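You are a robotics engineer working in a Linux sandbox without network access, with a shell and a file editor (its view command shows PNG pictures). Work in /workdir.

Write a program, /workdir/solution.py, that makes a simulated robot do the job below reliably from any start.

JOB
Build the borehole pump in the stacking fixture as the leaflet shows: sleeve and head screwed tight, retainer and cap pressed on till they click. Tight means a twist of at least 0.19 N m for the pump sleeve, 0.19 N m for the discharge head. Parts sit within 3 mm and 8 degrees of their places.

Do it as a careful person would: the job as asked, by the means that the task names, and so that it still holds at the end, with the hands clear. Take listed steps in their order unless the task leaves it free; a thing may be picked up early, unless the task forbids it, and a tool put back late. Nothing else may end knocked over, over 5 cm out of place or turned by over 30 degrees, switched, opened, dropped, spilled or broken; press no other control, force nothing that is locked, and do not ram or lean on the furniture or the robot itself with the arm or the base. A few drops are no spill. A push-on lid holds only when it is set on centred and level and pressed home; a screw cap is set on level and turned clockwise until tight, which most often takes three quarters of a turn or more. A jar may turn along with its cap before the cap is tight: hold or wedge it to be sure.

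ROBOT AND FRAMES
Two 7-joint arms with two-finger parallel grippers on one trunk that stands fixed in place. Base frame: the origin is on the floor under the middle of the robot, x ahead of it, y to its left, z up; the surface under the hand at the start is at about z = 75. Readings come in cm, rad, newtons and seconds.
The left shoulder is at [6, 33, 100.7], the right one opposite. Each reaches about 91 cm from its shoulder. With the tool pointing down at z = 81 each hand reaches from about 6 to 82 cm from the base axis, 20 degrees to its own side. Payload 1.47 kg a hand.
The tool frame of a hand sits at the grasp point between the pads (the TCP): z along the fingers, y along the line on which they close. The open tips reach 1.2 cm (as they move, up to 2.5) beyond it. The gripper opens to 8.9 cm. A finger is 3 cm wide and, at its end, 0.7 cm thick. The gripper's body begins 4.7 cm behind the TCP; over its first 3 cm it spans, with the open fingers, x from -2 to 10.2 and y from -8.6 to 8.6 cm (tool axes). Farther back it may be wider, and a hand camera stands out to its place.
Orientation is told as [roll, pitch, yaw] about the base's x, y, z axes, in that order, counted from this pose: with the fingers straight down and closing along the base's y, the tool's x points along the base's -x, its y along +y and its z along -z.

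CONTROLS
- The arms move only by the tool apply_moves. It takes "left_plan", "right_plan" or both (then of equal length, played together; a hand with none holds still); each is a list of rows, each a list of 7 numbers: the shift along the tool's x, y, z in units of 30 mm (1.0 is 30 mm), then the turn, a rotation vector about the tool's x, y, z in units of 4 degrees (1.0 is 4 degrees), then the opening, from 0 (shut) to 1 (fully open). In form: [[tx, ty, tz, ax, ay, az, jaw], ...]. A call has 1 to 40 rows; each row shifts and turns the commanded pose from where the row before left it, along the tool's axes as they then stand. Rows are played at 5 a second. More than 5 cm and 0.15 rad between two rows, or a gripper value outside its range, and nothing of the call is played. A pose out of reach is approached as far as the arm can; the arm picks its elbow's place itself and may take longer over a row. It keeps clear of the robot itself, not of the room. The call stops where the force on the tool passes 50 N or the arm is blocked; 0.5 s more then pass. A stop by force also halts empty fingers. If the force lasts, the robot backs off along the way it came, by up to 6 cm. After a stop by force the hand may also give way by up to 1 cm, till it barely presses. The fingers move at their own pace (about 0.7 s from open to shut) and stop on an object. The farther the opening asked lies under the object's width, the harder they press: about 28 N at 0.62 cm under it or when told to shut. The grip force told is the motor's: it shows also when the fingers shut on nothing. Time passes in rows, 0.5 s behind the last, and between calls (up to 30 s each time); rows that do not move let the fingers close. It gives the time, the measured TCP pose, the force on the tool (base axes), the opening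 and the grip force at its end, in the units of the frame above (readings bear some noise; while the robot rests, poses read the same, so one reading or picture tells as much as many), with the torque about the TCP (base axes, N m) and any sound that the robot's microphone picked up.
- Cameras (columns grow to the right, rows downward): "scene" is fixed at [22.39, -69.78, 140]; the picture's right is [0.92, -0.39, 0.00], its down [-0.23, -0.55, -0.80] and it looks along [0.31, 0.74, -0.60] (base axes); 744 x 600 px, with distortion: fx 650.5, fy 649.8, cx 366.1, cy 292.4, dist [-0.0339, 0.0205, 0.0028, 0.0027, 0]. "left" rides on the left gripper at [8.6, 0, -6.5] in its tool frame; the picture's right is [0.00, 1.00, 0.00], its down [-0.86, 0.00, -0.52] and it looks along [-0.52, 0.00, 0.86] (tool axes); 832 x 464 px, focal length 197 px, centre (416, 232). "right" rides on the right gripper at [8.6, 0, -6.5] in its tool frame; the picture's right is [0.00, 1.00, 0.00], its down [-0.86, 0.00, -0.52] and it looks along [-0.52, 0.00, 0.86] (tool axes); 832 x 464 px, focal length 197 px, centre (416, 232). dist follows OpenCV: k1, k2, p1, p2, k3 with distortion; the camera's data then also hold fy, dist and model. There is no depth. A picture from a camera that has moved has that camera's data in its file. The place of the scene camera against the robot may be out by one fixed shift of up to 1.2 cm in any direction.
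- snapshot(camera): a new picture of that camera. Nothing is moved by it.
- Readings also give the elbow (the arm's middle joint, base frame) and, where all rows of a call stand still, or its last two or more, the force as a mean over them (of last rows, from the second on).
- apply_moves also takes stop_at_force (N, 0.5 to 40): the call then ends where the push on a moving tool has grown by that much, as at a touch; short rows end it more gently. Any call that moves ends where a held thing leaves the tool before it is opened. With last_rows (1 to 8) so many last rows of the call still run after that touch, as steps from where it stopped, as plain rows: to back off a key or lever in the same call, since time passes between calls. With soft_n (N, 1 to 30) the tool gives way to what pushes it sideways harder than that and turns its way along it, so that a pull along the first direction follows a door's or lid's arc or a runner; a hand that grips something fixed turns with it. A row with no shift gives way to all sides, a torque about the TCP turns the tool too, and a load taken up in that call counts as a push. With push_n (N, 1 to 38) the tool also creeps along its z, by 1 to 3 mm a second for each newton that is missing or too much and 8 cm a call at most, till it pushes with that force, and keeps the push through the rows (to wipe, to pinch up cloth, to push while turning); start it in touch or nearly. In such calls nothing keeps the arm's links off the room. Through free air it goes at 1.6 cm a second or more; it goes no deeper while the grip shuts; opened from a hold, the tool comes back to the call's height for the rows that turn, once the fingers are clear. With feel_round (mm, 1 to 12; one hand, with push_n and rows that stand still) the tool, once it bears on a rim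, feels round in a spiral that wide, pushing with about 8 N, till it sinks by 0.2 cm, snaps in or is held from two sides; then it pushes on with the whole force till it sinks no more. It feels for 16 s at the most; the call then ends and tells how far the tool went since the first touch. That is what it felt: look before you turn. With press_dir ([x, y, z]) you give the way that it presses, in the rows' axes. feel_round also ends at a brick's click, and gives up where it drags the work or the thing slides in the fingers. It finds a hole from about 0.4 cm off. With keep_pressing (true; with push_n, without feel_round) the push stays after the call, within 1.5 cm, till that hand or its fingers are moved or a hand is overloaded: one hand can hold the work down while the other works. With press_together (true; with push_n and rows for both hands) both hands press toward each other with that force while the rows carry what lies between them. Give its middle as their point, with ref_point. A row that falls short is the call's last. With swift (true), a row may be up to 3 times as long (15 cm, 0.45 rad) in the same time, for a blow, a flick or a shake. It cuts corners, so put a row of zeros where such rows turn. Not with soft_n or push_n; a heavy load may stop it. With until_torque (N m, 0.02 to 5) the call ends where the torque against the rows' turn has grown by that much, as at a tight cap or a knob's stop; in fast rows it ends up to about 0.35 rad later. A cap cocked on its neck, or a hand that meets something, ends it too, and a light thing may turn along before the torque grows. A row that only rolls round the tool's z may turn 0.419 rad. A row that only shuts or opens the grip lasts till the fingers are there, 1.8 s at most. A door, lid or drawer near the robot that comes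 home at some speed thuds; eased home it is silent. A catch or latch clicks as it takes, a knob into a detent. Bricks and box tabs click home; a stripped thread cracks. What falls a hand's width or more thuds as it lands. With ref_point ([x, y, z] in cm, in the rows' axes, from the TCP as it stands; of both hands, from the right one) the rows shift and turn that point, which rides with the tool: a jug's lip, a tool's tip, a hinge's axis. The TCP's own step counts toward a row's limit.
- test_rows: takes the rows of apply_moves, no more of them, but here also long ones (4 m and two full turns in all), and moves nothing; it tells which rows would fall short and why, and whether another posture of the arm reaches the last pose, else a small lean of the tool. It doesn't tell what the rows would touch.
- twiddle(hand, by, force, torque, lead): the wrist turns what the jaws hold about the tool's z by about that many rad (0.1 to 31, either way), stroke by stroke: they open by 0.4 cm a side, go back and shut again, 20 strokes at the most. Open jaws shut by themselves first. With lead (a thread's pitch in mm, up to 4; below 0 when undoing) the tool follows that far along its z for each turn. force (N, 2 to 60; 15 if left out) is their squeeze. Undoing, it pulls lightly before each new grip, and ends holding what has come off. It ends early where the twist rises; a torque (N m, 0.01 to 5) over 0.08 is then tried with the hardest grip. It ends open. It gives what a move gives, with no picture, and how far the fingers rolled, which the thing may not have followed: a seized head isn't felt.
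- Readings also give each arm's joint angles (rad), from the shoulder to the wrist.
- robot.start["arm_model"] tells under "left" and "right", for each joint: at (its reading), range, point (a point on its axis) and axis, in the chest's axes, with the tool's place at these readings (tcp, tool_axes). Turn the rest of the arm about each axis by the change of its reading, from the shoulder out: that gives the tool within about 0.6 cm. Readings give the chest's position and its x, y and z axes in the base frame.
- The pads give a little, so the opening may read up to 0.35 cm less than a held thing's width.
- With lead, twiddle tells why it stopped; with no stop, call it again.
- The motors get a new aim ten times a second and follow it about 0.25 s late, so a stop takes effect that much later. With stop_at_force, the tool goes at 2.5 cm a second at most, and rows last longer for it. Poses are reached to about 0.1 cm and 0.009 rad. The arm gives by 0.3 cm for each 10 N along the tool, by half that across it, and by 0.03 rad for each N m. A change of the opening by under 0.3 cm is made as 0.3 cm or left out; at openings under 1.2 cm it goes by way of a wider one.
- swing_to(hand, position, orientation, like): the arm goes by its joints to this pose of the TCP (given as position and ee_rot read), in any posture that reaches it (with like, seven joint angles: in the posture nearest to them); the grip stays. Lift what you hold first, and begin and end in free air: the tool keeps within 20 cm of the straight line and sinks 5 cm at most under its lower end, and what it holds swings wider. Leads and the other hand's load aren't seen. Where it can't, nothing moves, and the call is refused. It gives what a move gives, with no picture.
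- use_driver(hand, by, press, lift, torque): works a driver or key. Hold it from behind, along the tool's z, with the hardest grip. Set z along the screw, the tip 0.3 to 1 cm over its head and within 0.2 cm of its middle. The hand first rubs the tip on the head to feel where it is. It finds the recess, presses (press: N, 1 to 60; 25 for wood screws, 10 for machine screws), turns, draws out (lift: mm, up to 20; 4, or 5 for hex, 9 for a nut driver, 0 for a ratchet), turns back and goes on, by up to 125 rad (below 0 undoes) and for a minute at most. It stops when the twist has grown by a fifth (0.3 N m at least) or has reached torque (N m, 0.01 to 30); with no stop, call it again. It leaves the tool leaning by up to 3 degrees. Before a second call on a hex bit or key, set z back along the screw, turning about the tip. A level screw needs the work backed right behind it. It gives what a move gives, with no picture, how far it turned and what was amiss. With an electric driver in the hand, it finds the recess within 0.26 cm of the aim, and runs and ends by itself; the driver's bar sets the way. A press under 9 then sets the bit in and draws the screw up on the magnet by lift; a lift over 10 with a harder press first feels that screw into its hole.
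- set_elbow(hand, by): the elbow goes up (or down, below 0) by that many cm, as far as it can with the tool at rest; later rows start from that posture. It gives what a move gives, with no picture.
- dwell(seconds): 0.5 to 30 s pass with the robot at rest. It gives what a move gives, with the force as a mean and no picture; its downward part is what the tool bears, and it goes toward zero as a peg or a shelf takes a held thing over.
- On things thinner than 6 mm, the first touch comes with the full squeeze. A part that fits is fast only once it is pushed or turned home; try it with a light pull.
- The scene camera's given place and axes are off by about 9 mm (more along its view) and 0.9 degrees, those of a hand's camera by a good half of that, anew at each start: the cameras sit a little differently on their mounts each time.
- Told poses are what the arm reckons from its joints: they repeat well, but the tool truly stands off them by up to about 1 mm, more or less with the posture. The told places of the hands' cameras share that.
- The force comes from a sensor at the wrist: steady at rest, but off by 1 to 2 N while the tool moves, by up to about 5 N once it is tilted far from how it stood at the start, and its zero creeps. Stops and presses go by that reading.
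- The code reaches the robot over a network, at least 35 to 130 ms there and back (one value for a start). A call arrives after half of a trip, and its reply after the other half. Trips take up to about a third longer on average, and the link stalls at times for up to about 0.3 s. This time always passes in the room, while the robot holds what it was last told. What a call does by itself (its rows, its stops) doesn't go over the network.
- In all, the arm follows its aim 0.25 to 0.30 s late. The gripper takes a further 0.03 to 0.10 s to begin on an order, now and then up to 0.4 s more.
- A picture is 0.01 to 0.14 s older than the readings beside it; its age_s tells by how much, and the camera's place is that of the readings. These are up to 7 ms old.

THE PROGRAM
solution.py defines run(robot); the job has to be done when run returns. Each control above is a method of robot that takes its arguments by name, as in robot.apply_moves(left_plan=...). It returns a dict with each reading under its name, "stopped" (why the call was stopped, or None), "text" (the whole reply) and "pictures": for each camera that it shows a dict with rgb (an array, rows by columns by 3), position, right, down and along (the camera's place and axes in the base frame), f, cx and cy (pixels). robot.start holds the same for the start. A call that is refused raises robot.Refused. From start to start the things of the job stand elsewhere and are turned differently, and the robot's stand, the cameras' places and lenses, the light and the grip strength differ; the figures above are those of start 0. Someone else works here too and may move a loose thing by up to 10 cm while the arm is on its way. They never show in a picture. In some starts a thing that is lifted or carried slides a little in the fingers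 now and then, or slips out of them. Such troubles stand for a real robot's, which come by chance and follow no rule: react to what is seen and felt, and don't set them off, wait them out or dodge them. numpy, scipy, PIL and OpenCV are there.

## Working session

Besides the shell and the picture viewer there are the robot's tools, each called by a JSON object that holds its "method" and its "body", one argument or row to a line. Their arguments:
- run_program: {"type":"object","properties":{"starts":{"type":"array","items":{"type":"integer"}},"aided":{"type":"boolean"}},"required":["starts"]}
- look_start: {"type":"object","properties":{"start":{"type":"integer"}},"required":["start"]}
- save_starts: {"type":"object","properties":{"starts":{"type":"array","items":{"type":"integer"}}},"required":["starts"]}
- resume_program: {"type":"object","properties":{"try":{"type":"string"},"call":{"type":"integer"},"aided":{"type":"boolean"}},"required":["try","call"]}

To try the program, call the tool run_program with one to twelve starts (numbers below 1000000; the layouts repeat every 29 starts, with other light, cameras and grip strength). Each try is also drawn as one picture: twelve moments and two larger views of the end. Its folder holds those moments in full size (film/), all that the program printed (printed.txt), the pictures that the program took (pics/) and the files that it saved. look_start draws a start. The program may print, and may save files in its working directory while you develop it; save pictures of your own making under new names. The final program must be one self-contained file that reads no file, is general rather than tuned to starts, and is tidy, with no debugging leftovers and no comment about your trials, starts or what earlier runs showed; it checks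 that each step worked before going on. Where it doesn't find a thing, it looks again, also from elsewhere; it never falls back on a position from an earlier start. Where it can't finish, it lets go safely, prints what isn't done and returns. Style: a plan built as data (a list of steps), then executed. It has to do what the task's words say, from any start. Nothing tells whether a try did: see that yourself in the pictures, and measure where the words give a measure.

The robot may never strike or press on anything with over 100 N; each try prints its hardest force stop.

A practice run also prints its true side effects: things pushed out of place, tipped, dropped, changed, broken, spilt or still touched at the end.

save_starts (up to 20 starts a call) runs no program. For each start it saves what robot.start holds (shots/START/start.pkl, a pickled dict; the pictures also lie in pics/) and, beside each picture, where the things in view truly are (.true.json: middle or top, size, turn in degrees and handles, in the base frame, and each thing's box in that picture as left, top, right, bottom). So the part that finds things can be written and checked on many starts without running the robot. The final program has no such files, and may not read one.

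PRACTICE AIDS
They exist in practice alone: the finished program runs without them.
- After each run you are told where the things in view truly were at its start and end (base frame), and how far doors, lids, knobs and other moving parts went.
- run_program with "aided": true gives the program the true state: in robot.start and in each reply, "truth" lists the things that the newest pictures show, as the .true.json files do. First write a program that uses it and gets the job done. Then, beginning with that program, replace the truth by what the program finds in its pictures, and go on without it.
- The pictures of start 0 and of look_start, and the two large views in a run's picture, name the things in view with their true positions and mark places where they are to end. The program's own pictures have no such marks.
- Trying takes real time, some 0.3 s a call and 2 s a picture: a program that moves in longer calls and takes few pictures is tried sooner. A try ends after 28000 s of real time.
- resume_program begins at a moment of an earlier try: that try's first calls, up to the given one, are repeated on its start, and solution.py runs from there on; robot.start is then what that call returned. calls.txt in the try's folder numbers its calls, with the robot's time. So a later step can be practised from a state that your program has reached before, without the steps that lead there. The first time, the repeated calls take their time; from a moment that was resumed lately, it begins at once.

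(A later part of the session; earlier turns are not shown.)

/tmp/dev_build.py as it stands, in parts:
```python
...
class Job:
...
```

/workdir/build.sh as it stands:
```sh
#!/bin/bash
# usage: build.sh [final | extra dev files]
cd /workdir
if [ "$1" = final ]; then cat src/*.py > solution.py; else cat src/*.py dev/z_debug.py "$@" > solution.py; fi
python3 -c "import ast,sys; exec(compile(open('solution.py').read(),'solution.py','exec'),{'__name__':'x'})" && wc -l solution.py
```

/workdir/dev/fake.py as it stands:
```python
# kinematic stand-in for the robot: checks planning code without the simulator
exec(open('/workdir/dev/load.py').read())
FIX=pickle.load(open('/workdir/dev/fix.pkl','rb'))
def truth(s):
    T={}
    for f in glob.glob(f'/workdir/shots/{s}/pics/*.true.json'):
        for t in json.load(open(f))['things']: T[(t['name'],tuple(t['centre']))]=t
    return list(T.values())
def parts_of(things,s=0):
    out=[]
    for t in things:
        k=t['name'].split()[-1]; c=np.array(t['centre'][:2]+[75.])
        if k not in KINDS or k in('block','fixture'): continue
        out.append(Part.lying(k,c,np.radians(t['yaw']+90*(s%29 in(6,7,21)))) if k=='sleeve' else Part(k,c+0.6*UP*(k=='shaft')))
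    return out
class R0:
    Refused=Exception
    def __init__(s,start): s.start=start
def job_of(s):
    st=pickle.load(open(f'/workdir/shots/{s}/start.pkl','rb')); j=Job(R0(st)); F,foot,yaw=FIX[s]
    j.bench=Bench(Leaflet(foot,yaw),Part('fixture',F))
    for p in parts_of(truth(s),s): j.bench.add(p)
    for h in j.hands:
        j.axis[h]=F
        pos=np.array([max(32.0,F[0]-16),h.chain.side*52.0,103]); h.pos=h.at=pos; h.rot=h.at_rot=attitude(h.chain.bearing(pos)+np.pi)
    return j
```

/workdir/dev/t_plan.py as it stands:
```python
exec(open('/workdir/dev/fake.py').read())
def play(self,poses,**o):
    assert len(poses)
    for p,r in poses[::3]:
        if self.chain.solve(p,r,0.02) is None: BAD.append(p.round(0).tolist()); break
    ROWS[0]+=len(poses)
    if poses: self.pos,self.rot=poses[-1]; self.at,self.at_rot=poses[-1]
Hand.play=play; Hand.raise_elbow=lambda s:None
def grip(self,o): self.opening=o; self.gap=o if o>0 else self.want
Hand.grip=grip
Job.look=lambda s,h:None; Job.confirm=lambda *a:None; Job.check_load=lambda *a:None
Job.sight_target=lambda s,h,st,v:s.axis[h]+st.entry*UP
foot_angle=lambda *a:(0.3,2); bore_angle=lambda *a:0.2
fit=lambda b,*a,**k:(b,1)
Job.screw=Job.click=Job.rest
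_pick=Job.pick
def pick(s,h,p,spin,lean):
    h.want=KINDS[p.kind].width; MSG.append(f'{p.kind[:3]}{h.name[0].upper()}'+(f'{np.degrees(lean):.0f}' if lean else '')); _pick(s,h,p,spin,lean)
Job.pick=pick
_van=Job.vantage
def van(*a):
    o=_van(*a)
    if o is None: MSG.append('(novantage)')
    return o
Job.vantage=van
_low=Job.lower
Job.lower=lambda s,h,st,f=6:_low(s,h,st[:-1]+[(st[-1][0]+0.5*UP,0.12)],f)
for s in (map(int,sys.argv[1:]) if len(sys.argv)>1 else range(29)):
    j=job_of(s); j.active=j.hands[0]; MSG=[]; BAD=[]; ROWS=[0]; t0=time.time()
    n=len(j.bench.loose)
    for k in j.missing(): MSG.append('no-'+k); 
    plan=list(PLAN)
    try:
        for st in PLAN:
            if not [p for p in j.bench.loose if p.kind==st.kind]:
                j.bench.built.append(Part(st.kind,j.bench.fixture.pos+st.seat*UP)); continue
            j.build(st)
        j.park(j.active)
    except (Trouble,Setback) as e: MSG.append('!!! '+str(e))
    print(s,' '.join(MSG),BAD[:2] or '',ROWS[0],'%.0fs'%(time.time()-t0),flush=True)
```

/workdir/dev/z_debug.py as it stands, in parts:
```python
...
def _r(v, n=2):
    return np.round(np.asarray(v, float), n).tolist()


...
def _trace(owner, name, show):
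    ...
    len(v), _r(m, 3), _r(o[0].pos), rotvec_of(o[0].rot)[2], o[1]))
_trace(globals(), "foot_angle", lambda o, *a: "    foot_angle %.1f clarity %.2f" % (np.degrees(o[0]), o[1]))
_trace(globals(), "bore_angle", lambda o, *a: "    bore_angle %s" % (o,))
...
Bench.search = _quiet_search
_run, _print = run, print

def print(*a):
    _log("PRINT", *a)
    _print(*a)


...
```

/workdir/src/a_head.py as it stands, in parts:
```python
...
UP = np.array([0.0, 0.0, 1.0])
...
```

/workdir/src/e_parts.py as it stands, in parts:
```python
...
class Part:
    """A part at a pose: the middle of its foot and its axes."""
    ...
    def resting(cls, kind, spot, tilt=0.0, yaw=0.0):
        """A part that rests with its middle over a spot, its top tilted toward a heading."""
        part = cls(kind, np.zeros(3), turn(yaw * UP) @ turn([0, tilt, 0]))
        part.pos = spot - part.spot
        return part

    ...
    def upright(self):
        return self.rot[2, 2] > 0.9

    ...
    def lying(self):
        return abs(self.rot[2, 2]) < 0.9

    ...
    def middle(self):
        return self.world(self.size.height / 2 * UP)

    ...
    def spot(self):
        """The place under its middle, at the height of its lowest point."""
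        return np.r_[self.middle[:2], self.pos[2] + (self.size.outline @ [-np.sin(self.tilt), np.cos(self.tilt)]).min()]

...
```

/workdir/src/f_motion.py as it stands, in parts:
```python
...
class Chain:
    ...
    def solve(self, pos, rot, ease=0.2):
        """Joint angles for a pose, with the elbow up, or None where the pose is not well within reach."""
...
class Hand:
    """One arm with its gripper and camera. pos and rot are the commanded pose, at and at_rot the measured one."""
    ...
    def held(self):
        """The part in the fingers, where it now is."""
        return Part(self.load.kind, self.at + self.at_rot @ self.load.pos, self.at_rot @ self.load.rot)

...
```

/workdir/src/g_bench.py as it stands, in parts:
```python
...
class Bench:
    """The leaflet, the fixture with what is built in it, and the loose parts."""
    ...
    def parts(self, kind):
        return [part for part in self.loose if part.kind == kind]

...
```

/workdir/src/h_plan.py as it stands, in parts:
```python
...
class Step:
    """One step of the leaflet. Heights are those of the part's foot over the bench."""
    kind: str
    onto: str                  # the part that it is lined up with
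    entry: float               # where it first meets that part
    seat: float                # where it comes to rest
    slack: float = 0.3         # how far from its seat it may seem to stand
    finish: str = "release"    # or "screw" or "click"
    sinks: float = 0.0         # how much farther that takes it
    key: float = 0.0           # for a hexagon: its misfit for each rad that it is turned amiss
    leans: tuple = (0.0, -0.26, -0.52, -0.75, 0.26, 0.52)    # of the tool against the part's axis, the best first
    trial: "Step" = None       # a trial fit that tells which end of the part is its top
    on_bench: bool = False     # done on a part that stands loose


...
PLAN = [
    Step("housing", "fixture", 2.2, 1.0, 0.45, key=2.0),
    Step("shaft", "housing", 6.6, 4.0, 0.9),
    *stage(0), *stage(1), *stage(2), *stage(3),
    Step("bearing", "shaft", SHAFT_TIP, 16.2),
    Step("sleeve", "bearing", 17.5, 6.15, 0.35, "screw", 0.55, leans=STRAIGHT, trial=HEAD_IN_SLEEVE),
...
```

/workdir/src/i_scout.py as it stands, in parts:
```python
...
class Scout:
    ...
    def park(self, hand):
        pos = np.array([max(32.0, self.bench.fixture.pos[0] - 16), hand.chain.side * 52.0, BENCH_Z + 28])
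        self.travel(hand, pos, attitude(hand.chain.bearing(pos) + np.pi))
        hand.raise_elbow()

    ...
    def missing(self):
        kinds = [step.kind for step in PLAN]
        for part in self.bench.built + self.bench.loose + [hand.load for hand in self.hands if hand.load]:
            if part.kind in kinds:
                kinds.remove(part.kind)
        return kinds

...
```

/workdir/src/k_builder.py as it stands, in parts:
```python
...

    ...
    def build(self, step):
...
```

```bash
    held = Part(load.kind, rot @ load.pos, rot @ load.rot)
    short = held.spot[2] + 0.15 - lowest(np.zeros(3), rot, hand_boxes(held.width)[len(HAND_BODY):])
    return spot - held.spot + max(short, 0) * (spot[2] < BENCH_Z + 0.5) * UP, rot


def release_tilt(load):
    """The least tilt at which the hand can let its load go on the bench, so that it rights itself or lies."""
    rights = 0.75 * np.arctan2(load.size.outline[0, 0], load.size.height / 2)
    for tilt in [*np.arange(0, rights, 0.05), *np.radians(load.size.rests[1:])]:
        if lowest(*pose_for(load, BENCH_Z * UP, 0.0, tilt), HAND_BODY) > BENCH_Z + 0.45:
            return tilt
    return np.pi


class Handler(Scout):
    """Takes parts up and stands them down."""

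    def placing(self, hand, load, spot, rise, spins=SPINS, tilt=0.0):
        """The best spin with which the hand can lower its load onto a spot from this height, or None."""
        around, stack = self.bench.surroundings(), self.bench.stack()
        fingers = hand_boxes((load.size.width if tilt == 0 and load.rot[2, 2] < -0.7 else load.size.band[0]) + 2)
        in_fixture = np.linalg.norm((spot - self.bench.fixture.pos)[:2]) < 2
        poses = {spin: pose_for(load, spot, spin, tilt) for spin in spins}
        for margin in (1.2, 0.4):
            for spin in sorted(spins, key=lambda s: abs(hand.chain.twist(*poses[s]) - np.pi)):
                pos, rot = poses[spin]
                if headroom(pos, rot, np.vstack([fingers, load.boxes()]) if tilt else fingers, around) > margin \
                        and lowest(pos, rot, HAND_BODY) > BENCH_Z + margin \
                        and headroom(pos, rot, HAND_BODY if in_fixture else fingers, stack) > margin / 4 \
                        and all(hand.reaches(pos + up * UP, rot, around) for up in (0, rise)):
                    return spin
        return None

    def choose(self, parts, leans, serves):
        """The best hand, part, spin and lean for a grasp that serves its purpose, or None."""
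        options, verdicts = [], {}
        for part in parts:
            for rank, lean in enumerate(leans):
                for spin in (0.0, np.pi) if part.lying else SPINS:
                    pos, rot = part.grasp(spin, lean)
                    if rot[2, 2] > -0.2 or lowest(pos, rot, HAND_BODY) < BENCH_Z + 0.45:
                        continue
                    for hand in self.hands:
                        across = max(0.0, hand.chain.side * (self.bench.fixture.pos[1] - pos[1]))
                        failed = sum(np.linalg.norm(rotvec_of(rot.T @ old)) < 0.5 for old in part.tried)
                        cost = 2 * rank + across / 6 + abs(hand.chain.twist(pos, rot) - np.pi) \
                            + (hand is not self.active) + 3 * failed
                        options.append((cost, hand, part, spin, lean, pos, rot))
        options.sort(key=lambda option: option[0])
        obstacles = {part: self.bench.obstacles(part) for part in parts}
        for margin in (1.2, 0.6, 0.2):
            for _, hand, part, spin, lean, pos, rot in options:
                if verdicts.get((hand, lean)) is False \
                        or headroom(pos, rot, hand_boxes(part.width + 2), obstacles[part]) < margin \
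                        or not all(hand.reaches(pos + up * UP, rot, obstacles[part]) for up in (0, 8)):
                    continue
                verdicts[hand, lean] = serves(hand, Part(part.kind, (part.pos - pos) @ rot, rot.T @ part.rot))
                if verdicts[hand, lean]:
                    return hand, part, spin, lean
        return None

    def free_spot(self, hand, load, home=None):
        """A clear place on the bench where the hand can let its load go, with the spin and tilt for it, or None."""
        middle, obstacles, tilt = self.bench.fixture.pos, self.bench.obstacles(), release_tilt(load)
        spots = middle + box_corners(np.arange(-17, 6, 2.0), np.arange(-44, 45, 2.0), [0])
        low = obstacles[obstacles[:, 2] < BENCH_Z + 22][::2, :2]
        rooms = np.array([np.linalg.norm(low - spot[:2], axis=1).min() for spot in spots])
        costs = np.linalg.norm(spots - middle - [-4, hand.chain.side * 20, 0], axis=1) - 4 * np.minimum(rooms, 11)
        best = [spots[i] for i in np.argsort(costs)[:25] if rooms[i] > load.size.radius + 2]
        for spot in [home] * (home is not None) + best:
            spin = self.placing(hand, load, spot, 8, tilt=tilt)
            if spin is not None:
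                return spot, spin, tilt
        return None

    def foot_key(self, hand, part):
        """How far the housing's frame has to be turned for x to face a flat of its foot."""
        target = part.pos + 0.6 * UP
        views = self.glance(hand, target, np.pi, 0.52, 0.45, (20,), 2.0) \
            or self.glance(hand, target, np.pi, 0.6, 0.35, (27,), 2.0)
        for view in views:
            self.confirm(part, view)
        return foot_angle(part, views)

    def pick(self, hand, part, spin, lean):
        self.use(hand)
        key = self.foot_key(hand, part) if part.kind == "housing" and part.upright else 0.0
        hand.opening = min(part.width + 2, FULL_GAP)
        pos, rot = part.grasp(spin, lean)
        part.tried.append(rot)
        rise = (max(BENCH_Z + 6.5, part.top + 1.5) - lowest(pos, rot, hand_boxes(part.width))) * UP
        self.travel(hand, pos + rise, rot)
        self.confirm(part, self.look(hand))
        pos, rot = part.grasp(spin, lean)
        try:
            if hand.move(pos + rise, rot) or hand.move(pos, step=0.5, rest=1, stop_at_force=8):
                raise Setback("the fingers met something on their way down to the %s" % part.kind)
            view = self.look(hand)
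            self.confirm(part, view, 4)
            if part.kind == "impeller" and part.upright:
                key = bore_angle(part, [view])
            self.close(hand, part)
        except Setback:
            hand.grip(part.width + 2)
            hand.move(hand.pos + rise)
            if len(part.tried) > 1 and part in self.bench.loose:
                self.bench.forget(part, dropped=True)
            raise
        if part.kind == "shaft":
            key = np.arctan2(*(hand.at_rot[:, 1] @ part.rot)[1::-1])
        self.bench.loose.remove(part)
        hand.hold(part.moved(np.r_[0, 0, 0, key * part.rot[:, 2]]))
        hand.load.pos[1], hand.load_gap, hand.origin = 0.0, hand.gap, part
        on_stack = np.linalg.norm((part.pos - self.bench.fixture.pos)[:2]) < 2
        hand.move(hand.pos + max(3, on_stack * (self.bench.top() + 1 - part.pos[2])) * UP, step=1.0)

    def close(self, hand, part):
        hand.grip(0)
        if part.kind == "shaft" and part.upright and 0.06 < hand.gap - part.width < 0.4:
            hand.grip(part.width + 1)
            hand.move(hand.pos, turn(0.35 * UP) @ hand.rot)
            hand.grip(0)
        if abs(hand.gap - part.width) > 0.35:
            raise Setback("the fingers did not close on the %s" % part.kind)

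    def check_load(self, hand, view):
        """Takes from a view how the part sits in the fingers."""
        held, blockers = hand.held(), [self.bench.fixture] + self.bench.blockers()
        frame = dict(axes=hand.at_rot, pivot=hand.at + hand.at_rot[:, 2])
        near = fit(held, [view], (0.12, 0.06, 0.1, 0.004, 0.02, 0.004), 3, blockers, **frame)
        far = fit(held, [view], (0.5, 0.06, 0.5, 0.004, 0.15, 0.004), 14, blockers, **frame)
        hand.hold(far[0] if far[1] > near[1] + 0.08 else near[0])

    def let_go(self, hand, clear):
        """Opens the fingers and lifts them to a height."""
        hand.load = None
        hand.grip(max(hand.gap + 1.6, hand.opening))
        hand.move(hand.pos + max(0.5, clear - lowest(hand.pos, hand.rot, hand.boxes())) * UP, step=1.5, rest=1)

    def set_down(self, hand, home=None):
        """Lets the held part go on a clear place of the bench, as upright as the grasp allows."""
        place = self.free_spot(hand, hand.load, home)
        if place is None:
            raise Trouble("there is no place to put the %s" % hand.load.kind)
        pos, rot = pose_for(hand.load, *place)
        self.travel(hand, pos + 4 * UP, rot)
        view = self.look(hand)
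        self.check_load(hand, view)
        self.bench.refresh(view)
        pos, rot = pose_for(hand.load, *place)
        spare = lowest(pos, rot, hand_boxes(hand.gap)) - BENCH_Z - 0.1
        hand.move(pos + 1.0 * UP, rot, step=1.0, rest=1)
        hand.move(pos - np.clip(spare, 0, 0.8) * UP, step=0.12, stop_at_force=5)
        held, tilt = hand.held(), place[2]
        stays = tilt == 0 or (held.lying and held.size.height > 4 * held.size.radius)
        part = Part.resting(held.kind, self.bench.on_floor(held.spot), tilt * stays, held.yaw)
        self.let_go(hand, part.top + 1.5)
        self.bench.loose.append(part)
        if not stays:
            self.bench.forget(part, dropped=True)

    def restand(self, parts):
        """Stands one of these parts on a clear place, turned toward upright. Returns whether there was a way."""
        for part in sorted(parts, key=lambda part: part.tilt):
            goal = max(0.0, part.tilt - QUARTER)
            goal = np.pi / 2 if goal > 1.1 else goal
            turning = Step.leans if part.upright else [np.sign(lean) * (goal + abs(lean)) for lean in RELEASES]
            shifting = [part.tilt + lean for lean in Step.leans]
            either_end = part.kind == "sleeve" and part.lying and not self.bench.sleeve_proved
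            for leans, tilt in ((turning, goal), (shifting, part.tilt)):
                choice = self.choose([part] + [part.reversed()] * either_end, leans, lambda hand, load:
                                     release_tilt(load) < tilt + 0.1 and self.free_spot(hand, load) is not None)
                if choice:
                    hand, chosen, spin, lean = choice
                    part.become(chosen)
                    self.pick(hand, part, spin, lean)
                    self.set_down(hand)
                    return True
        return False
EOF
cat > src/k_builder.py <<'EOF'


# ---------------------------------------------------------------- building

SIXTH = np.pi / 3
CROSSWISE = (-1.3, -1.57, 1.3, -1.05, 1.05, 1.57, 0.79)    # leans that take a lying shaft


class WayIn:
    """Weighs where the way in lies, as a change of x, y and spin, from the touches that did not find it."""

    def __init__(self, around, key, centred):
        shifts = [0.0] if centred else np.arange(-0.51, 0.52, 0.03)
        spins = np.radians(np.arange(-30, 30, 1.5)) if key else [0.0]
        grid = np.stack(np.meshgrid(shifts, shifts, spins, indexing="ij"), -1)
        self.prior = (1 + (grid[..., :2] ** 2).sum(-1) / 0.14 ** 2) ** -2 / (1 + (grid[..., 2] * key / 0.08) ** 2)
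        self.guesses, self.key, self.centred = grid + around, key, centred
        self.misfits, self.heights = [], []

    def misfit(self, place):
        off = self.guesses - place
        return np.hypot(off[..., 0], off[..., 1]) * (not self.centred) + self.key * np.abs(wrap(off[..., 2], SIXTH))

    def note(self, aimed, touched, height):
        self.misfits.append(self.misfit(touched))
        self.heights.append(height)
        self.prior = self.prior * (0.03 + ramp(np.minimum(self.misfit(aimed), self.misfits[-1]), 0.03, 0.11))

    def best(self):
        """The likeliest place. On a chamfer, a touch is the deeper the nearer it is to the way in."""
        misfits, heights = np.array(self.misfits), np.reshape(self.heights, (-1, 1, 1, 1))
        agreement = 0.0
        for slope in (0, 1, 2):
            floors = heights - slope * np.minimum(misfits, 0.25)
            agreement = agreement + np.prod(1 / (1 + ((floors - floors.mean(0)) / 0.08) ** 2), 0)
        weights = ndimage.gaussian_filter(self.prior * agreement, 1.0, mode="nearest")
        return self.guesses[np.unravel_index(weights.argmax(), weights.shape)]


class Builder(Handler):
    """Carries out the steps of the plan."""

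    def base(self, hand, step):
        """The place on the bench over which a step is done."""
        return self.bench.parts(step.onto)[0].pos if step.on_bench else self.axis[hand]

    def fetch(self, step):
        """Takes up a part so that it can go to its seat; if need be it first stands it up or in a better place."""
        def serves(hand, load):
            seat = self.base(hand, step) + step.seat * UP
            return self.placing(hand, load, seat, step.entry + 2 - step.seat) is not None

        for _ in range(7):
            parts = self.seek(step.kind)
            standing = [part for part in parts if part.upright]
            if standing and step.trial and not self.bench.sleeve_proved:
                self.try_out(step.trial)
                continue
            choice = self.choose(standing, step.leans, serves)
            if step.kind == "shaft" and not standing:
                choice = self.choose(parts, CROSSWISE, serves)
            if choice:
                choice[0].errand = step
                self.pick(*choice)
                return choice[0]
            if not self.restand(parts):
                break
        raise Trouble("the %s cannot be taken hold of" % step.kind)

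    def try_out(self, trial):
        """Rests the head in the standing sleeve: how deep it sinks tells which end is up."""
        hand = self.fetch(trial)
        home = self.bench.on_floor(hand.origin.spot) if hand.origin.spot[2] < BENCH_Z + 1.5 else None
        self.insert(hand, trial)
        depth = trial.seat - self.height_of_load(hand)
        hand.move(hand.pos + 3 * UP, step=0.3)
        if abs(depth - trial.sinks / 2) > trial.sinks / 5:
            sleeve = self.bench.parts(trial.onto)[0]
            sleeve.become(sleeve.reversed() if depth > trial.sinks / 2 else sleeve)
            self.bench.sleeve_proved = True
        self.set_down(hand, home)

    def height_of_load(self, hand):
        self.check_load(hand, self.look(hand))
        return hand.held().pos[2] - BENCH_Z

    def sight_mouth(self, hand, step, view):
        """Where the axis of the part that takes the held one passes the height of entry."""
        if step.on_bench:
            self.confirm(self.bench.parts(step.onto)[0], view, blockers=[hand.held()])
        axis = self.base(hand, step)
        if not step.on_bench and step.onto != "shaft":
            built = self.bench.last(step.onto)
            target = Part(built.kind, np.r_[axis[:2], built.pos[2]], built.rot)
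            fitted, support = fit(target, [view], (0.1, 0.1, 0.05, 0, 0, 0), 4, self.bench.blockers(built) + [hand.held()])
            axis = fitted.pos if support > 0.6 else axis
        return np.r_[axis[:2], BENCH_Z + step.entry]

    def bring(self, hand, foot, spin, within=0.04):
        """Moves the held part upright to a place, till the measured pose bears that out."""
        hand.move(*pose_for(hand.load, foot, spin), step=1.0, rest=1)
        for _ in range(2):
            miss = foot - hand.held().pos
            if np.linalg.norm(miss[:2]) < within:
                break
            hand.move(hand.pos + miss, rest=1)

    def line_up(self, hand, step):
        """Brings the held part over its seat. Returns its spin and the place where it is to enter."""
        base, spins = self.base(hand, step), self.key_angle + SIXTH * np.arange(6) if step.key else SPINS
        spin = self.placing(hand, hand.load, base + step.seat * UP, step.entry + 2 - step.seat, spins)
        if spin is None:
            raise Setback("the %s cannot be brought to its seat as it is held" % step.kind)
        pos, rot = pose_for(hand.load, base + (step.entry + 1.6) * UP, spin)
        obstacles = self.obstacles(hand)
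        asides = [pos + shift * heading(yaw_of(rot)) for shift in (3.5, 2.0)]
        self.travel(hand, next((aside for aside in asides if hand.reaches(aside, rot, obstacles)
                                and headroom(aside, rot, hand.boxes(), obstacles) > 0.8), pos), rot)
        view = self.look(hand)
        self.check_load(hand, view)
        mouth = self.sight_mouth(hand, step, view)
        hand.move(*pose_for(hand.load, mouth + 1.6 * UP, spin), step=1.5)
        self.bring(hand, mouth + 0.5 * UP, spin)
        return spin, mouth

    def lower(self, hand, stations):
        """Lowers the held part through (foot, step) stations till it touches. Returns the foot's height."""
        offset, poses, start = hand.pos - hand.held().pos, [], (hand.pos, hand.rot)
        for foot, step in stations:
            if foot[2] + offset[2] < start[0][2]:
                poses += hand.line(start, (foot + offset, hand.rot), step)
                start = poses[-1]
        hand.play(poses, stop_at_force=6)
        return hand.held().pos[2] - BENCH_Z

    def insert(self, hand, step):
        """Lowers the held part onto its seat, feeling for the way in where it is held up."""
        spin, mouth = self.line_up(hand, step)
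        seat, change, way = np.r_[mouth[:2], BENCH_Z + step.seat], np.zeros(3), None
        narrow = mouth - min(2.2 if step.onto == "shaft" else 0.8, step.entry - step.seat) * UP
        stations = [(narrow, 0.14), (seat + 0.8 * UP, 0.45), (seat - (step.slack + 0.6) * UP, 0.12)]
        for touch in range(24):
            height = self.lower(hand, [(foot + np.r_[change[:2], 0], pace) for foot, pace in stations])
            believed = hand.held().pos
            if abs(height - step.seat) > step.slack and touch % 6 == 0:
                height = self.height_of_load(hand)
            if height < step.seat + step.slack:
                break
            if np.linalg.norm(hand.held().pos - believed) < 0.12:
                if way is None or height < min(way.heights) - 0.45:
                    at_key = abs(height - step.entry + 1.6 * (step.onto == "shaft")) < 0.6
                    way = WayIn(change, step.key * at_key, at_key and step.kind == "impeller")
                way.note(change, np.r_[(hand.held().pos - mouth)[:2], change[2]], height)
                change = way.best()
            hand.move(hand.pos + 0.4 * UP)
            self.bring(hand, np.r_[mouth[:2] + change[:2], BENCH_Z + height + 0.4], spin + change[2], 0.06)
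        if abs(height - step.seat) > step.slack + 0.25 * (height < step.seat):
            hand.move(hand.pos + (step.entry + 1.5 - height) * UP, step=1.0)
            raise Setback("the %s does not come to rest on its seat" % step.kind)
        if step.kind == "shaft" or step.key:
            self.key_angle = spin + change[2]

    def leave(self, hand):
        """Lets the held part go on the stack and lifts the fingers clear. Returns the part."""
        part = hand.held()
        self.let_go(hand, max(self.bench.top(), part.top) + 1.5)
        return part

    def release(self, hand, step):
        """Lets the part go and checks that it sits on its seat."""
        part, seated = self.leave(hand), Part(step.kind, self.axis[hand] + step.seat * UP)
        fitted, support = fit(seated, [self.look(hand)], (0.15, 0.15, 0.1, 0.01, 0.01, 0), 5, self.bench.blockers())
        if support < 0.6 or abs(fitted.pos[2] - seated.pos[2]) > 0.3:
            hand.lost = part
            raise Setback("the %s needs a second look" % step.kind)

    def screw(self, hand, step):
        """Turns the part clockwise till the twist shows it to be tight, and checks that it has gone its turns."""
        part, rolled, tight = hand.held(), 0.0, False
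        hand.load = None
        while not tight and rolled < 2 * THREAD:
            angle, stopped = hand.twiddle(24, torque=0.3)
            rolled, tight = rolled + max(angle, 1.0), "torque asked" in stopped
        if tight and rolled < 0.7 * THREAD:
            hand.twiddle(-rolled - 1)
        self.let_go(hand, part.top + 1.5)
        if not tight or rolled < 0.7 * THREAD:
            hand.lost = part
            raise Setback("the %s has not taken its thread" % step.kind)

    def click(self, hand, step):
        """Presses the part home with the shut fingertips till it is heard to snap in."""
        part = self.leave(hand)
        hand.grip(0)
        over = np.r_[part.middle[:2], part.top + tip_reach(0) + 0.3]
        for force in (28, 36):
            if "snap" not in hand.heard:
                hand.move(over, step=0.5, rest=1)
                hand.press(force)
        hand.move(over + 1.5 * UP, step=0.5)
        if "snap" not in hand.heard:
            hand.lost = part
            raise Setback("the %s has not clicked home" % step.kind)

    def find_on_seat(self, hand, step):
        """The step's part where it stands on or over its seat, or None."""
        base, blockers = self.base(hand, step), self.bench.blockers() + [self.bench.fixture]
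        ghost = Part(step.kind, base + step.entry * UP)
        views = [self.look(hand)]
        self.bench.loose.append(ghost)
        try:
            views += self.glances(hand, base + (step.seat + ghost.size.height / 2) * UP, 0.8)
        finally:
            self.bench.loose.remove(ghost)
        fits = [fit(Part(step.kind, base + height * UP), views, (0.15, 0.15, 0.2, 0.04, 0.04, 0), 3, blockers)
                for height in np.arange(step.seat - step.sinks, step.entry + 0.3, 0.45)]
        part, support = max(fits, key=lambda one: evidence(one[0], views, blockers))
        return part if support > 0.55 else None

    def recover(self, hand):
        """Finds out where a part has got to that has left the fingers. Returns whether its step is done."""
        lost, step = hand.lost, hand.errand
        hand.opening = lost.size.radius * 2 + 1
        self.let_go(hand, max(lost.top + 1.5, BENCH_Z + lost.size.height + 3))
        part = None
        if np.linalg.norm(lost.pos - hand.origin.pos) < 4.5:
            part, support = self.bench.sight(hand.origin, [self.look(hand)])
            part = part if support > 0.6 else None
        seated = False
        if part is None and step.kind == lost.kind and (not step.on_bench or self.bench.parts(step.onto)) \
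                and np.linalg.norm((lost.pos - self.base(hand, step))[:2]) < 4.5:
            part = self.find_on_seat(hand, step)
            seated = part is not None and step.finish == "release" and not step.on_bench \
                and abs(part.pos[2] - BENCH_Z - step.seat) < 0.35
        hand.lost = None
        if part is None:
            self.bench.loose.append(lost)
            self.bench.forget(lost, dropped=True)
        elif not seated:
            self.bench.loose.append(part)
        return seated

    def make_room(self):
        """Stands the sleeve up early where it lies so near the fixture that the stack would be in the way."""
        for part in self.bench.parts("sleeve"):
            if part.lying and np.linalg.norm((part.middle - self.bench.fixture.pos)[:2]) < 19:
                self.restand([part])

    def build(self, step):
        if self.active.lost is not None and self.recover(self.active):
            return
        if self.active.load is not None:
            self.set_down(self.active)
        self.make_room()
        hand = self.fetch(step)
        hand.heard = ""
        self.insert(hand, step)
        getattr(self, step.finish)(hand, step)

    def carry_out(self, step):
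        for _ in range(8):
            try:
                self.build(step)
            except Setback as setback:
                print("Trying again:", setback)
            else:
                self.bench.built.append(Part(step.kind, self.bench.fixture.pos + (step.seat - step.sinks) * UP))
                return
        raise Trouble("the %s could not be fitted" % step.kind)

    def stand_clear(self):
        """Puts down what is still held, and takes the hand away from the work."""
        for _ in range(3):
            try:
                if self.active.load is not None:
                    self.set_down(self.active)
                self.active.opening = FULL_GAP
                return self.park(self.active)
            except (Trouble, Setback, self.robot.Refused) as trouble:
                print("While standing clear:", trouble)


def run(robot):
    builder, done = Builder(robot), 0
    try:
        builder.survey()
        for step in PLAN:
            builder.carry_out(step)
            done += 1
        print("The pump is built.")
    except (Trouble, Setback, robot.Refused) as trouble:
        print("Stopped: %s. Not fitted: %s." % (trouble, ", ".join(step.kind for step in PLAN[done:])))
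    builder.stand_clear()
EOF
python3 - <<'EOF'
import re
def sub(f,a,b,n=1):
    s=open(f).read(); assert s.count(a)>=1,(f,a); open(f,'w').write(s.replace(a,b) if n==0 else s.replace(a,b,n))
f='/workdir/src/f_motion.py'
sub(f,'''class Setback(Exception):
    """Something did not go as planned; the step can be tried again."""
''','''class Setback(Exception):
    """Something did not go as planned; the step can be tried again."""


class NoWay(Setback):
    """No free way leads to a pose; nothing has moved."""
''')
sub(f,'HAND_BODY = np.array([((-2.4, -5.2, -7.5), (2.4, 5.2, -4.65))','HAND_BODY = np.array([((-2.8, -5.2, -7.5), (2.8, 5.2, -4.65))')
sub(f,'''def lowest(pos''','''def headroom(pos, rot, boxes, obstacles):
    """The least clearance at a pose and on the way straight up from it."""
    return min(clearance(pos + rise * UP, rot, boxes, obstacles) for rise in (0, 2, 4, 7, 10))


def lowest(pos''')
sub(f,'''        self.load = None    # the part in the fingers, with its pose in the tool's frame
        self.load_gap = 0   # the fingers' gap on that part
        self.lost = None    # a part that has slipped out, where it was last
''','''        self.load = None      # the part in the fingers, with its pose in the tool's frame
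        self.load_gap = 0     # the fingers' gap on that part
        self.origin = None    # that part where it was picked up
        self.errand = None    # the step that it was picked up for
        self.lost = None      # a part that has left the fingers, where it was last
        self.heard = ""
''')
sub(f,'''        self.reply = reply
''','''        self.heard += str(reply.get("heard") or "")
''')
sub(f,'''    def boxes(self):
        boxes = hand_boxes(max''','''    def hulls(self):
        return [self.at + box_corners(*box.T) @ self.at_rot.T for box in hand_boxes(self.gap)]

    def boxes(self):
        boxes = hand_boxes(max''')
sub(f,'''        size = KINDS[self.load.kind]
        if "left''','''        size = self.load.size
        if "left''')
sub(f,'''            self.load_gap = self.gap
            raise Setback("the %s slid down in the fingers" % self.load.kind)
''','''            self.load_gap = self.gap
''')
sub(f,'''    def unwind(self):''','''    def press(self, force):
        self.play([(self.pos, self.rot)] * 10, push_n=force)
        self.rest_here()

    def twiddle(self, angle, **options):
        """Turns what the fingers hold along a thread. Returns how far they rolled and why they stopped."""
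        reply = self.note(self.robot.twiddle(hand=self.name, by=angle, force=20, lead=2.0 * np.sign(angle), **options))
        self.rest_here()
        return abs(reply.get("fingers rolled", 0)), reply["stopped"] or ""

    def unwind(self):''')
sub(f,'''        elbow, wrist = self.chain.forward(joints)[2][[3, 5]]
''','''        shoulder, elbow, wrist = self.chain.forward(joints)[2][[1, 3, 5]]
        if np.linalg.norm(wrist - shoulder * [1, -1, 1]) < 24:
            return False
''')
sub(f,'raise Trouble("there is no free way','raise NoWay("there is no free way')
f='/workdir/src/e_parts.py'
sub(f,'''    fallen: bool = False    # it has come down by itself, and how it lies has not yet been seen from near
''','''    tried: list = field(default_factory=list)    # the tool's axes in each attempt to take it
''')
sub(f,'''    @property
    def spot(self):''','''    @property
    def top(self):
        return float(self.surface()[:, 2].max())

    @property
    def spot(self):''')
f='/workdir/src/c_survey.py'
sub(f,'''"""Fits the white sheet's lower and side edges. Returns the leaflet and the share of them that was found."""''','''"""Fits the white sheet's lower and side edges."""''')
sub(f,'''best[2]), scores.max()''','''best[2])''')
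f='/workdir/src/d_shapes.py'
sub(f,'''"""The heading of a flat of the housing's hexagonal foot, and how clearly it stands out."""''','''"""The heading of a flat of the housing's hexagonal foot."""''')
sub(f,'''    scores = ndimage.gaussian_filter1d(scores, 1.0, mode="wrap")
    return angles[scores.argmax()], scores.max() / max(np.median(scores), 1e-6)
''','''    return angles[ndimage.gaussian_filter1d(scores, 1.0, mode="wrap").argmax()]
''')
f='/workdir/src/d_fit.py'
sub(f,"return moved, min(s.support(moved) for s in sightings)","return moved, float(np.median([s.support(moved) for s in sightings]))")
f='/workdir/src/g_bench.py'
sub(f,'''        self.sleeve_proved = False    # whether it is known which end of the sleeve is its top
''','''        self.sleeve_proved = False    # whether it is known which end of the sleeve is its top
        self.last_seen = {}           # for each kind, where a part of it went missing
        self.dropped = set()          # kinds of which the missing part may lie in any pose
''')
sub(f,'''        self.sleeve_proved &= part.kind != "sleeve"
''','''        self.dropped.discard(part.kind)
        self.sleeve_proved &= part.kind != "sleeve"
''')
sub(f,'def sight(self, part, views, spread=0.6, reach=6):','def sight(self, part, views, spread=0.6, reach=6, blockers=()):')
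sub(f,'near = [other for other in self.built + [self.block] if other is not None]','near = [other for other in [*self.built, self.block, *blockers] if other is not None]')
sub(f,'''    def search_fallen(self, views, kind, least=0.95):
        """Looks in the views for a part that may lie in any pose, and notes it if it finds it."""
        finder = self.finder(views, None, 0, plate=False)
        for merit, part in self.judged(self.fallen(finder, kind, 2), views, 3)[:1]:
            if merit > least:
                part.fallen = True
                self.add(part)
''','''    def suspects(self, views, kind):
        """What looks like this kind of part in any pose, the likeliest first."""
        if not views:
            return []
        finder = self.finder(views, None, 0, plate=False)
        matches = self.fallen(finder, kind, 2) + self.laid_out(finder, kind, 2)
        return [part for merit, part in self.judged(matches, views, 3) if merit > 0.95]
''')
sub(f,'''    def forget(self, part):
        self.loose.remove(part)
        if self.in_block(part):
''','''    def forget(self, part, dropped=False):
        self.loose.remove(part)
        self.last_seen[part.kind] = part.middle
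        if dropped:
            self.dropped.add(part.kind)
        elif self.in_block(part):
''')
EOF
rm -rf .git; python3 - <<'EOF'
import pickle
R=pickle.load(open('/workdir/runs/012_start8/replies.pkl','rb'))
print({k:v for k,v in R[310][2].items() if k not in('truth','text','pictures')})
print(R[256][2]['text'][:300], R[256][2]['right_finger_gap'],R[256][2]['left_finger_gap'], R[257][2]['right_finger_gap'],R[257][2]['left_finger_gap'])
EOF
```

```text
{'stopped': None, 'time_s': 725.6, 'left_position': [36.82, 52.03, 102.98], 'left_ee_rot': [0.0, 0.001, -2.592], 'left_force': [-0.4, 0.2, -0.2], 'left_mean force': [-0.46, 0.21, -0.16], 'left_torque': [-0.03, -0.05, -0.01], 'left_finger_gap': 6.4, 'left_finger_force': 0.0, 'left_joint angles': [-0.093, -0.429, -0.384, 2.244, -0.164, 1.302, 0.148], 'left_elbow': [-1.91, 34.2, 129.39], 'right_position': [53.13, 10.27, 99.92], 'right_ee_rot': [0.003, 0.007, -2.346], 'right_force': [-1.6, -2.9, 23.8], 'right_mean force': [-1.57, -2.51, 18.22], 'right_torque': [0.02, 0.06, -0.03], 'right_finger_gap': 3.56, 'right_finger_force': 27.4, 'right_joint angles': [0.569, 0.634, 0.291, 1.086, -0.176, 1.436, 0.033], 'right_elbow': [23.2, -20.21, 121.29], "right joints allow a turn about the tool's z of": [3.142, -3.316], 'chest position': [-0.04, -0.0, 100.7], 'chest axes': [[1.0, 0.0, 0.0005], [0.0, 1.0, 0.0002], [-0.0005, -0.0002, 1.0]], 'heard': 'snap'}
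time_s: 540.3
left_position: [36.86, 52.04, 102.96]
left_ee_rot: [0.0, 0.0, -2.592]
left_force: [0.4, 0.1, -0.1]
left_mean force: [0.29, -0.07, -0.12]
left_torque: [-0.02, 0.07, 0.0]
left_finger_gap: 6.4
left_finger_force: 0.1
left_joint angles: [-0.091, -0.431, -0.386, 2.244, -0.164, 1.302, 0.15]
l 6.92 6.4 6.88 6.4
```

```bash
cd /workdir && python3 - <<'EOF'
s=open('dev/z_debug.py').read()
a=s.index('_trace(globals(), "foot_angle"'); b=s.index('_run, _print = run, print')
s=s[:a]+'''_trace(globals(), "foot_angle", lambda o, b, v: "    foot_angle %.1f n%d" % (np.degrees(o), len(v)))
_trace(globals(), "bore_angle", lambda o, *a: "    bore_angle %.1f" % np.degrees(o))
_show = lambda p: "%s %s tilt %.0f yaw %.0f" % (p.kind, _r(p.spot, 1), np.degrees(p.tilt), np.degrees(p.yaw))
_trace(Bench, "search", lambda o, s, v, kinds, *a, **k: kinds and "search %s -> %s" % (
    kinds if len(kinds) < 5 else len(kinds), [(p.kind, _r(p.middle[:2], 1)) for p in s.loose if p.kind in kinds]))
_trace(Bench, "suspects", lambda o, *a: "suspects %s" % [_show(p) for p in o[:4]])
_trace(Bench, "examine", lambda o, s, p, v: "examine n%d %s sup %.2f" % (len(v), _show(o[0]), o[1]))
_trace(Bench, "forget", lambda o, s, p, dropped=False: "forget %s dropped %s" % (_show(p), dropped))
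_trace(Handler, "choose", lambda o, s, ps, *a: ps and "choose " + ("None" if o is None else "%s %s spin %.0f lean %.2f" % (
    o[0].name, _show(o[1]), np.degrees(o[2]), o[3])))
_trace(Handler, "close", lambda o, s, h, p: "  closed gap %.2f joints %s" % (h.gap, _r(h.joints, 1)))
_trace(Handler, "set_down", lambda o, s, h, *a: "SET DOWN %s" % _show(s.bench.loose[-1]))
_trace(Hand, "move", lambda o, h, *a, **k: k.get("stop_at_force") == 5 and h.load and "  bench touch at %.2f %s" % (h.held().spot[2] - 75, bool(o)))
_trace(Builder, "sight_mouth", lambda o, s, h, st, *a: "  mouth-axis %s joints %s" % (_r(o - s.base(h, st)), _r(h.joints, 1)))
_trace(Builder, "lower", lambda o, s, h, *a: "  lowered to %.2f off axis %s F %s gap %.2f" % (
    o, _r((h.held().pos - s.base(h, h.errand))[:2]), _r(h.force, 1), h.gap))
_trace(Builder, "height_of_load", lambda o, *a: "  height %.2f" % o)
_trace(Builder, "try_out", lambda o, s, *a: "TRIAL proved %s tilt %s" % (s.bench.sleeve_proved, [round(p.tilt, 1) for p in s.bench.parts("sleeve")]))
_trace(Builder, "find_on_seat", lambda o, *a: "on seat: %s" % (o and _show(o)))
_trace(Builder, "recover", lambda o, *a: "recover -> %s" % o)
_trace(Hand, "press", lambda o, h, f: "  pressed %d at %s F %s" % (f, _r(h.at), _r(h.force, 1)))
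_trace(Builder, "carry_out", lambda o, s, step: "BUILT %s" % step.kind)
_QUIET = []


def _hush(owner, name):
    inner = getattr(owner, name)

    def wrapped(*a, **k):
        _QUIET.append(1)
        try:
            return inner(*a, **k)
        finally:
            _QUIET.pop()
    setattr(owner, name, wrapped)


for _n in ("search", "suspects", "examine"):
    _hush(Bench, _n)
_hush(Builder, "find_on_seat")
'''+s[b:]
open('dev/z_debug.py','w').write(s)
s=open('dev/fake.py').read()
s=s.replace("Part.lying(k,c,np.radians(t['yaw']+90*(s%29 in(6,7,21))))","Part.resting(k,c,np.pi/2,np.radians(t['yaw']+90*(s%29 in(6,7,21))))").replace('Job(R0','Builder(R0')
open('dev/fake.py','w').write(s)
open('dev/t_plan.py','w').write('''exec(open('/workdir/dev/fake.py').read())
def play(self,poses,**o):
    assert len(poses)
    for p,r in poses[::3]:
        if self.chain.solve(p,r,0.02) is None: BAD.append(p.round(0).tolist()); break
    ROWS[0]+=len(poses)
    self.pos,self.rot=poses[-1]; self.at,self.at_rot=poses[-1]
    if self.load is not None and self.held().spot[2]<75: self.pos=self.at=self.at+(75-self.held().spot[2])*UP
Hand.play=play; Hand.raise_elbow=lambda s:None
def grip(self,o): self.opening=o; self.gap=o if o>0 else self.want
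Hand.grip=grip
J=Builder
J.look=lambda s,h:None; J.confirm=lambda *a,**k:None; J.check_load=lambda *a:None; Bench.refresh=lambda *a:None
J.sight_mouth=lambda s,h,st,v:s.base(h,st)+st.entry*UP
foot_angle=lambda *a:0.3; bore_angle=lambda *a:0.2
fit=lambda b,*a,**k:(b,1)
J.screw=J.click=J.release
J.height_of_load=lambda s,h:h.errand.seat-0.5*FLIP*h.errand.on_bench
_pick=J.pick
def pick(s,h,p,spin,lean):
    h.want=p.width; MSG.append(f'{p.kind[:3]}{h.name[0].upper()}'+(f'{np.degrees(lean):.0f}' if lean else '')); _pick(s,h,p,spin,lean)
J.pick=pick
_sd=J.set_down
def sd(s,h,*a): _sd(s,h,*a); MSG.append('v%d,%d'%tuple((s.bench.loose[-1].spot-s.bench.fixture.pos)[:2]))
J.set_down=sd
_van=J.glance
def van(*a):
    o=_van(*a)
    if not o: MSG.append('(novantage)')
    return o
J.glance=van
_low=J.lower
J.lower=lambda s,h,st:_low(s,h,st[:-1]+[(np.r_[st[-1][0][:2],75+h.errand.seat],0.12)])
FLIP=1
def plan(s):
    global MSG,BAD,ROWS
    j=job_of(s); j.active=j.hands[0]; MSG=[]; BAD=[]; ROWS=[0]; t0=time.time()
    for k in j.missing(): MSG.append('no-'+k)
    J.seek=lambda s,k:s.bench.parts(k)
    try:
        for st in PLAN:
            if j.bench.parts(st.kind): j.build(st)
            j.bench.built.append(Part(st.kind,j.bench.fixture.pos+st.seat*UP))
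        j.park(j.active)
    except (Trouble,Setback) as e: MSG.append('!!! '+str(e))
    print(s,' '.join(MSG),BAD[:2] or '',ROWS[0],'%.0fs'%(time.time()-t0),flush=True)
    return j
if __name__=='__main__':
    for s in (map(int,sys.argv[1:]) if len(sys.argv)>1 else range(29)): plan(s)
''')
EOF
./build.sh && export OMP_NUM_THREADS=1 && (timeout 560 python3 dev/t_plan.py $(seq 0 2 28) > /tmp/p0.txt 2>&1 & timeout 560 python3 dev/t_plan.py $(seq 1 2 27) > /tmp/p1.txt 2>&1; wait); sort -n /tmp/p0.txt /tmp/p1.txt | cut -c1-260
```

```text
Traceback (most recent call last):
  File "<string>", line 1, in <module>
    import ast,sys; exec(compile(open('solution.py').read(),'solution.py','exec'),{'__name__':'x'})
                    ~~~~^^^^^^^^^^^^^^^^^^^^^^^^^^^^^^^^^^^^^^^^^^^^^^^^^^^^^^^^^^^^^^^^^^^^^^^^^^^
  File "solution.py", line 1191, in <module>
    @dataclass(frozen=True)
     ~~~~~~~~~^^^^^^^^^^^^^
AttributeError: 'NoneType' object has no attribute '__dict__'. Did you mean: '__dir__'?
sort: cannot read: /tmp/p0.txt: No such file or directory
```

```bash
cd /workdir && sed -i 's/    trial: "Step" = None       #/    trial: object = None       #/' src/h_plan.py && ./build.sh; export OMP_NUM_THREADS=1; timeout 560 python3 dev/t_plan.py $(seq 0 2 28) > /tmp/p0.txt 2>&1 & timeout 560 python3 dev/t_plan.py $(seq 1 2 27) > /tmp/p1.txt 2>&1; wait; sort -n /tmp/p0.txt /tmp/p1.txt | sed -E 's/(imp|dif)[LR](-34)? //g' | cut -c1-260
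```

```text
2032 solution.py
                                                                        ~~~~^^^
                                                                        ~~~~^^^
                               ~~~~~~~^^^^
                               ~~~~~~~^^^^
    for s in (map(int,sys.argv[1:]) if len(sys.argv)>1 else range(29)): plan(s)
    for s in (map(int,sys.argv[1:]) if len(sys.argv)>1 else range(29)): plan(s)
    if j.bench.parts(st.kind): j.build(st)
    if j.bench.parts(st.kind): j.build(st)
  File "/workdir/dev/t_plan.py", line 42, in plan
  File "/workdir/dev/t_plan.py", line 42, in plan
  File "/workdir/dev/t_plan.py", line 49, in <module>
  File "/workdir/dev/t_plan.py", line 49, in <module>
  File "<string>", line 1600, in restand
  File "<string>", line 1600, in restand
  File "<string>", line 1674, in fetch
  File "<string>", line 1674, in fetch
  File "<string>", line 1863, in build
  File "<string>", line 1863, in build
Traceback (most recent call last):
Traceback (most recent call last):
TypeError: can't multiply sequence by non-int of type 'numpy.bool'
TypeError: can't multiply sequence by non-int of type 'numpy.bool'
```

```bash
cd /workdir && sed -i 's/return self.rot\[2, 2\] > 0.9/return bool(self.rot[2, 2] > 0.9)/; s/return abs(self.rot\[2, 2\]) < 0.9/return bool(abs(self.rot[2, 2]) < 0.9)/' src/e_parts.py && cat > dev/plan_all.sh <<'EOF'
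#!/bin/bash
cd /workdir; export OMP_NUM_THREADS=1
timeout 560 python3 dev/t_plan.py $(seq 0 2 28) > /tmp/p0.txt 2>&1 & timeout 560 python3 dev/t_plan.py $(seq 1 2 27) > /tmp/p1.txt 2>&1; wait
grep -A12 Traceback /tmp/p0.txt /tmp/p1.txt -h | tail -8
cat /tmp/p0.txt /tmp/p1.txt | grep '^[0-9]' | sort -n | sed -E 's/(imp|dif)[LR](-34)? //g; s/(hou|sha|bea|pop|ret|cap)[LR] //g' | cut -c1-260
EOF
chmod +x dev/plan_all.sh; dev/plan_all.sh
```

```text
0 difR-15 sleR-74 v-15,-16 heaR v-11,-30 sleR123 v-15,-16 sleL45 v-11,24 sleL heaR  1832 28s
1 sleL-90 v-3,34 heaR v3,-18 heaL v3,-18 sleL123 v-11,24 sleL90 v3,-18 !!! the sleeve cannot be taken hold of  1492 20s
2 sleR45 v-5,-36 impR-15 impR-43 heaR v-14,-1 sleR123 v-11,-18 sleR45 v-11,-18 sleR heaR popR-30  1791 26s
3 sleR45 v-3,-20 heaR v15,-33 sleR123 v-3,-20 sleL-60 v-15,20 sleR heaR popR-15 capR-30 v-5,-20  2019 32s
4 sleR45 v-5,-22 houR-15 difR-15 !!! the diffuser cannot be taken hold of  1092 109s
5 sleL45 v-13,12 heaR v4,-44 sleL123 v-7,18 sleR45 v-5,-20 sleR v-5,-20 sleR v-5,-20 sleR v-5,-20 sleR v-5,-20 !!! the sleeve cannot be taken hold of  1718 37s
6 sleR-74 v-3,-18 heaR v5,-24 sleR123 v-7,-18 sleL45 v-11,20 sleL heaR  1863 31s
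7 sleR-90 v-1,-28 beaL-15 heaR v4,-17 sleR123 v-9,-18 sleL-74 v-5,20 sleL heaR popR-15  1999 21s
8 beaL-15 sleR45 v-5,-20 heaR v-16,0 sleR123 v-5,-20 sleL45 v-13,20 sleL heaL  1846 12s
9 sleR-90 v-1,-24 impL-30 heaR v-3,-14 sleR123 v-17,-12 sleL-74 v-7,20 sleL heaR  1911 17s
10 houL-15 impL-30 impR-30 difR-15 sleR45 v-5,-18 heaR v-2,-31 sleR123 v-5,-18 sleR45 v-5,-18 sleR heaR  1845 13s
11 sleR-74 v-5,-20 heaL v9,6 sleR123 v-5,-20 sleL-60 v-9,24 sleL heaL  1945 15s
12 sleR45 v-6,-16 heaR v18,-36 sleR123 v-7,-18 sleL45 !!! there is no free way for the left hand  1426 12s
13 sleR45 v-4,-22 heaR v6,-13 sleR123 v-5,-22 sleL45 v-6,20 sleL heaR popR-15 !!! there is no free way for the right hand  1811 19s
14 sleR74 v-15,-22 heaR v3,-13 sleR123 v-15,-22 sleL-60 v-5,26 sleL heaR  1830 15s
15 sleL45 v-7,44 impL-43 difL-15 beaL-30 heaR-15 v-11,-16 heaL v-11,-16 sleL123 v-11,32 sleL105 v-11,32 sleL105 v-11,32 sleL105 v-11,32 sleL105 v-11,32 sleL105 v-11,32 !!! the sleeve cannot be taken hold of  1744 20s
16 sleR45 v-17,-32 houR-15 beaL-15 heaR-15 v-3,-24 heaL v-3,-24 sleR123 v-17,-26 sleR105 v-17,-26 sleR105 v-17,-26 sleR105 v-17,-26 sleR105 v-17,-26 sleR105 v-17,-26 !!! the sleeve cannot be taken hold of  1755 20s
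17 sleL-74 v-9,32 beaL-15 heaL v-12,9 sleL123 v-6,24 sleR45 v-3,-20 sleL heaL popR-15 v-3,-20  1928 21s
18 difR-15 sleR45 v-13,-22 heaR v1,-24 sleR123 v-13,-22 sleL-90 v-7,22 sleL heaR  1844 14s
19 sleR45 !!! there is no free way for the right hand  1111 8s
20 sleL-90 v-9,20 houL-15 impL-15 difL-15 !!! there is no free way for the left hand  1061 23s
21 sleR45 v-3,-14 beaL-15 heaR v16,-31 sleR123 v-5,-20 sleL45 v-5,20 sleL heaR  1898 11s
22 impL-15 impL-30 sleR45 v-2,-18 heaR v-8,-30 sleR123 v-3,-18 sleL60 v-17,12 sleL heaR  1900 12s
23 sleR45 v1,-18 difR-15 heaR v-10,-25 sleR123 v1,-18 sleL74 v-7,24 sleL heaR  1869 14s
24 sleR-90 v-1,-26 heaR v-14,-26 sleR123 v-1,-26 sleL60 v-5,22 sleL heaR  1860 14s
25 impL-15 impR-30 difR-30 sleR45 v-11,-34 heaR v0,-15 sleR123 v-11,-34 sleR105 v-11,-34 sleR105 v-10,-34 sleR105 v-11,-34 sleR105 v-10,-34 !!! the sleeve cannot be taken hold of  1588 64s
26 sleL45 !!! there is no free way for the left hand  1022 10s
27 impL-30 sleR60 v-3,-22 heaR v1,-40 sleR123 v-3,-22 sleR45 v-3,-22 sleR v-3,-22 sleR v-3,-22 sleR v-3,-22 !!! the sleeve cannot be taken hold of  1532 25s
28 difR-15 sleR45 v-17,-12 heaR v-5,-20 sleR123 v-17,-12 sleL45 v-11,24 sleL heaR  1886 11s
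```

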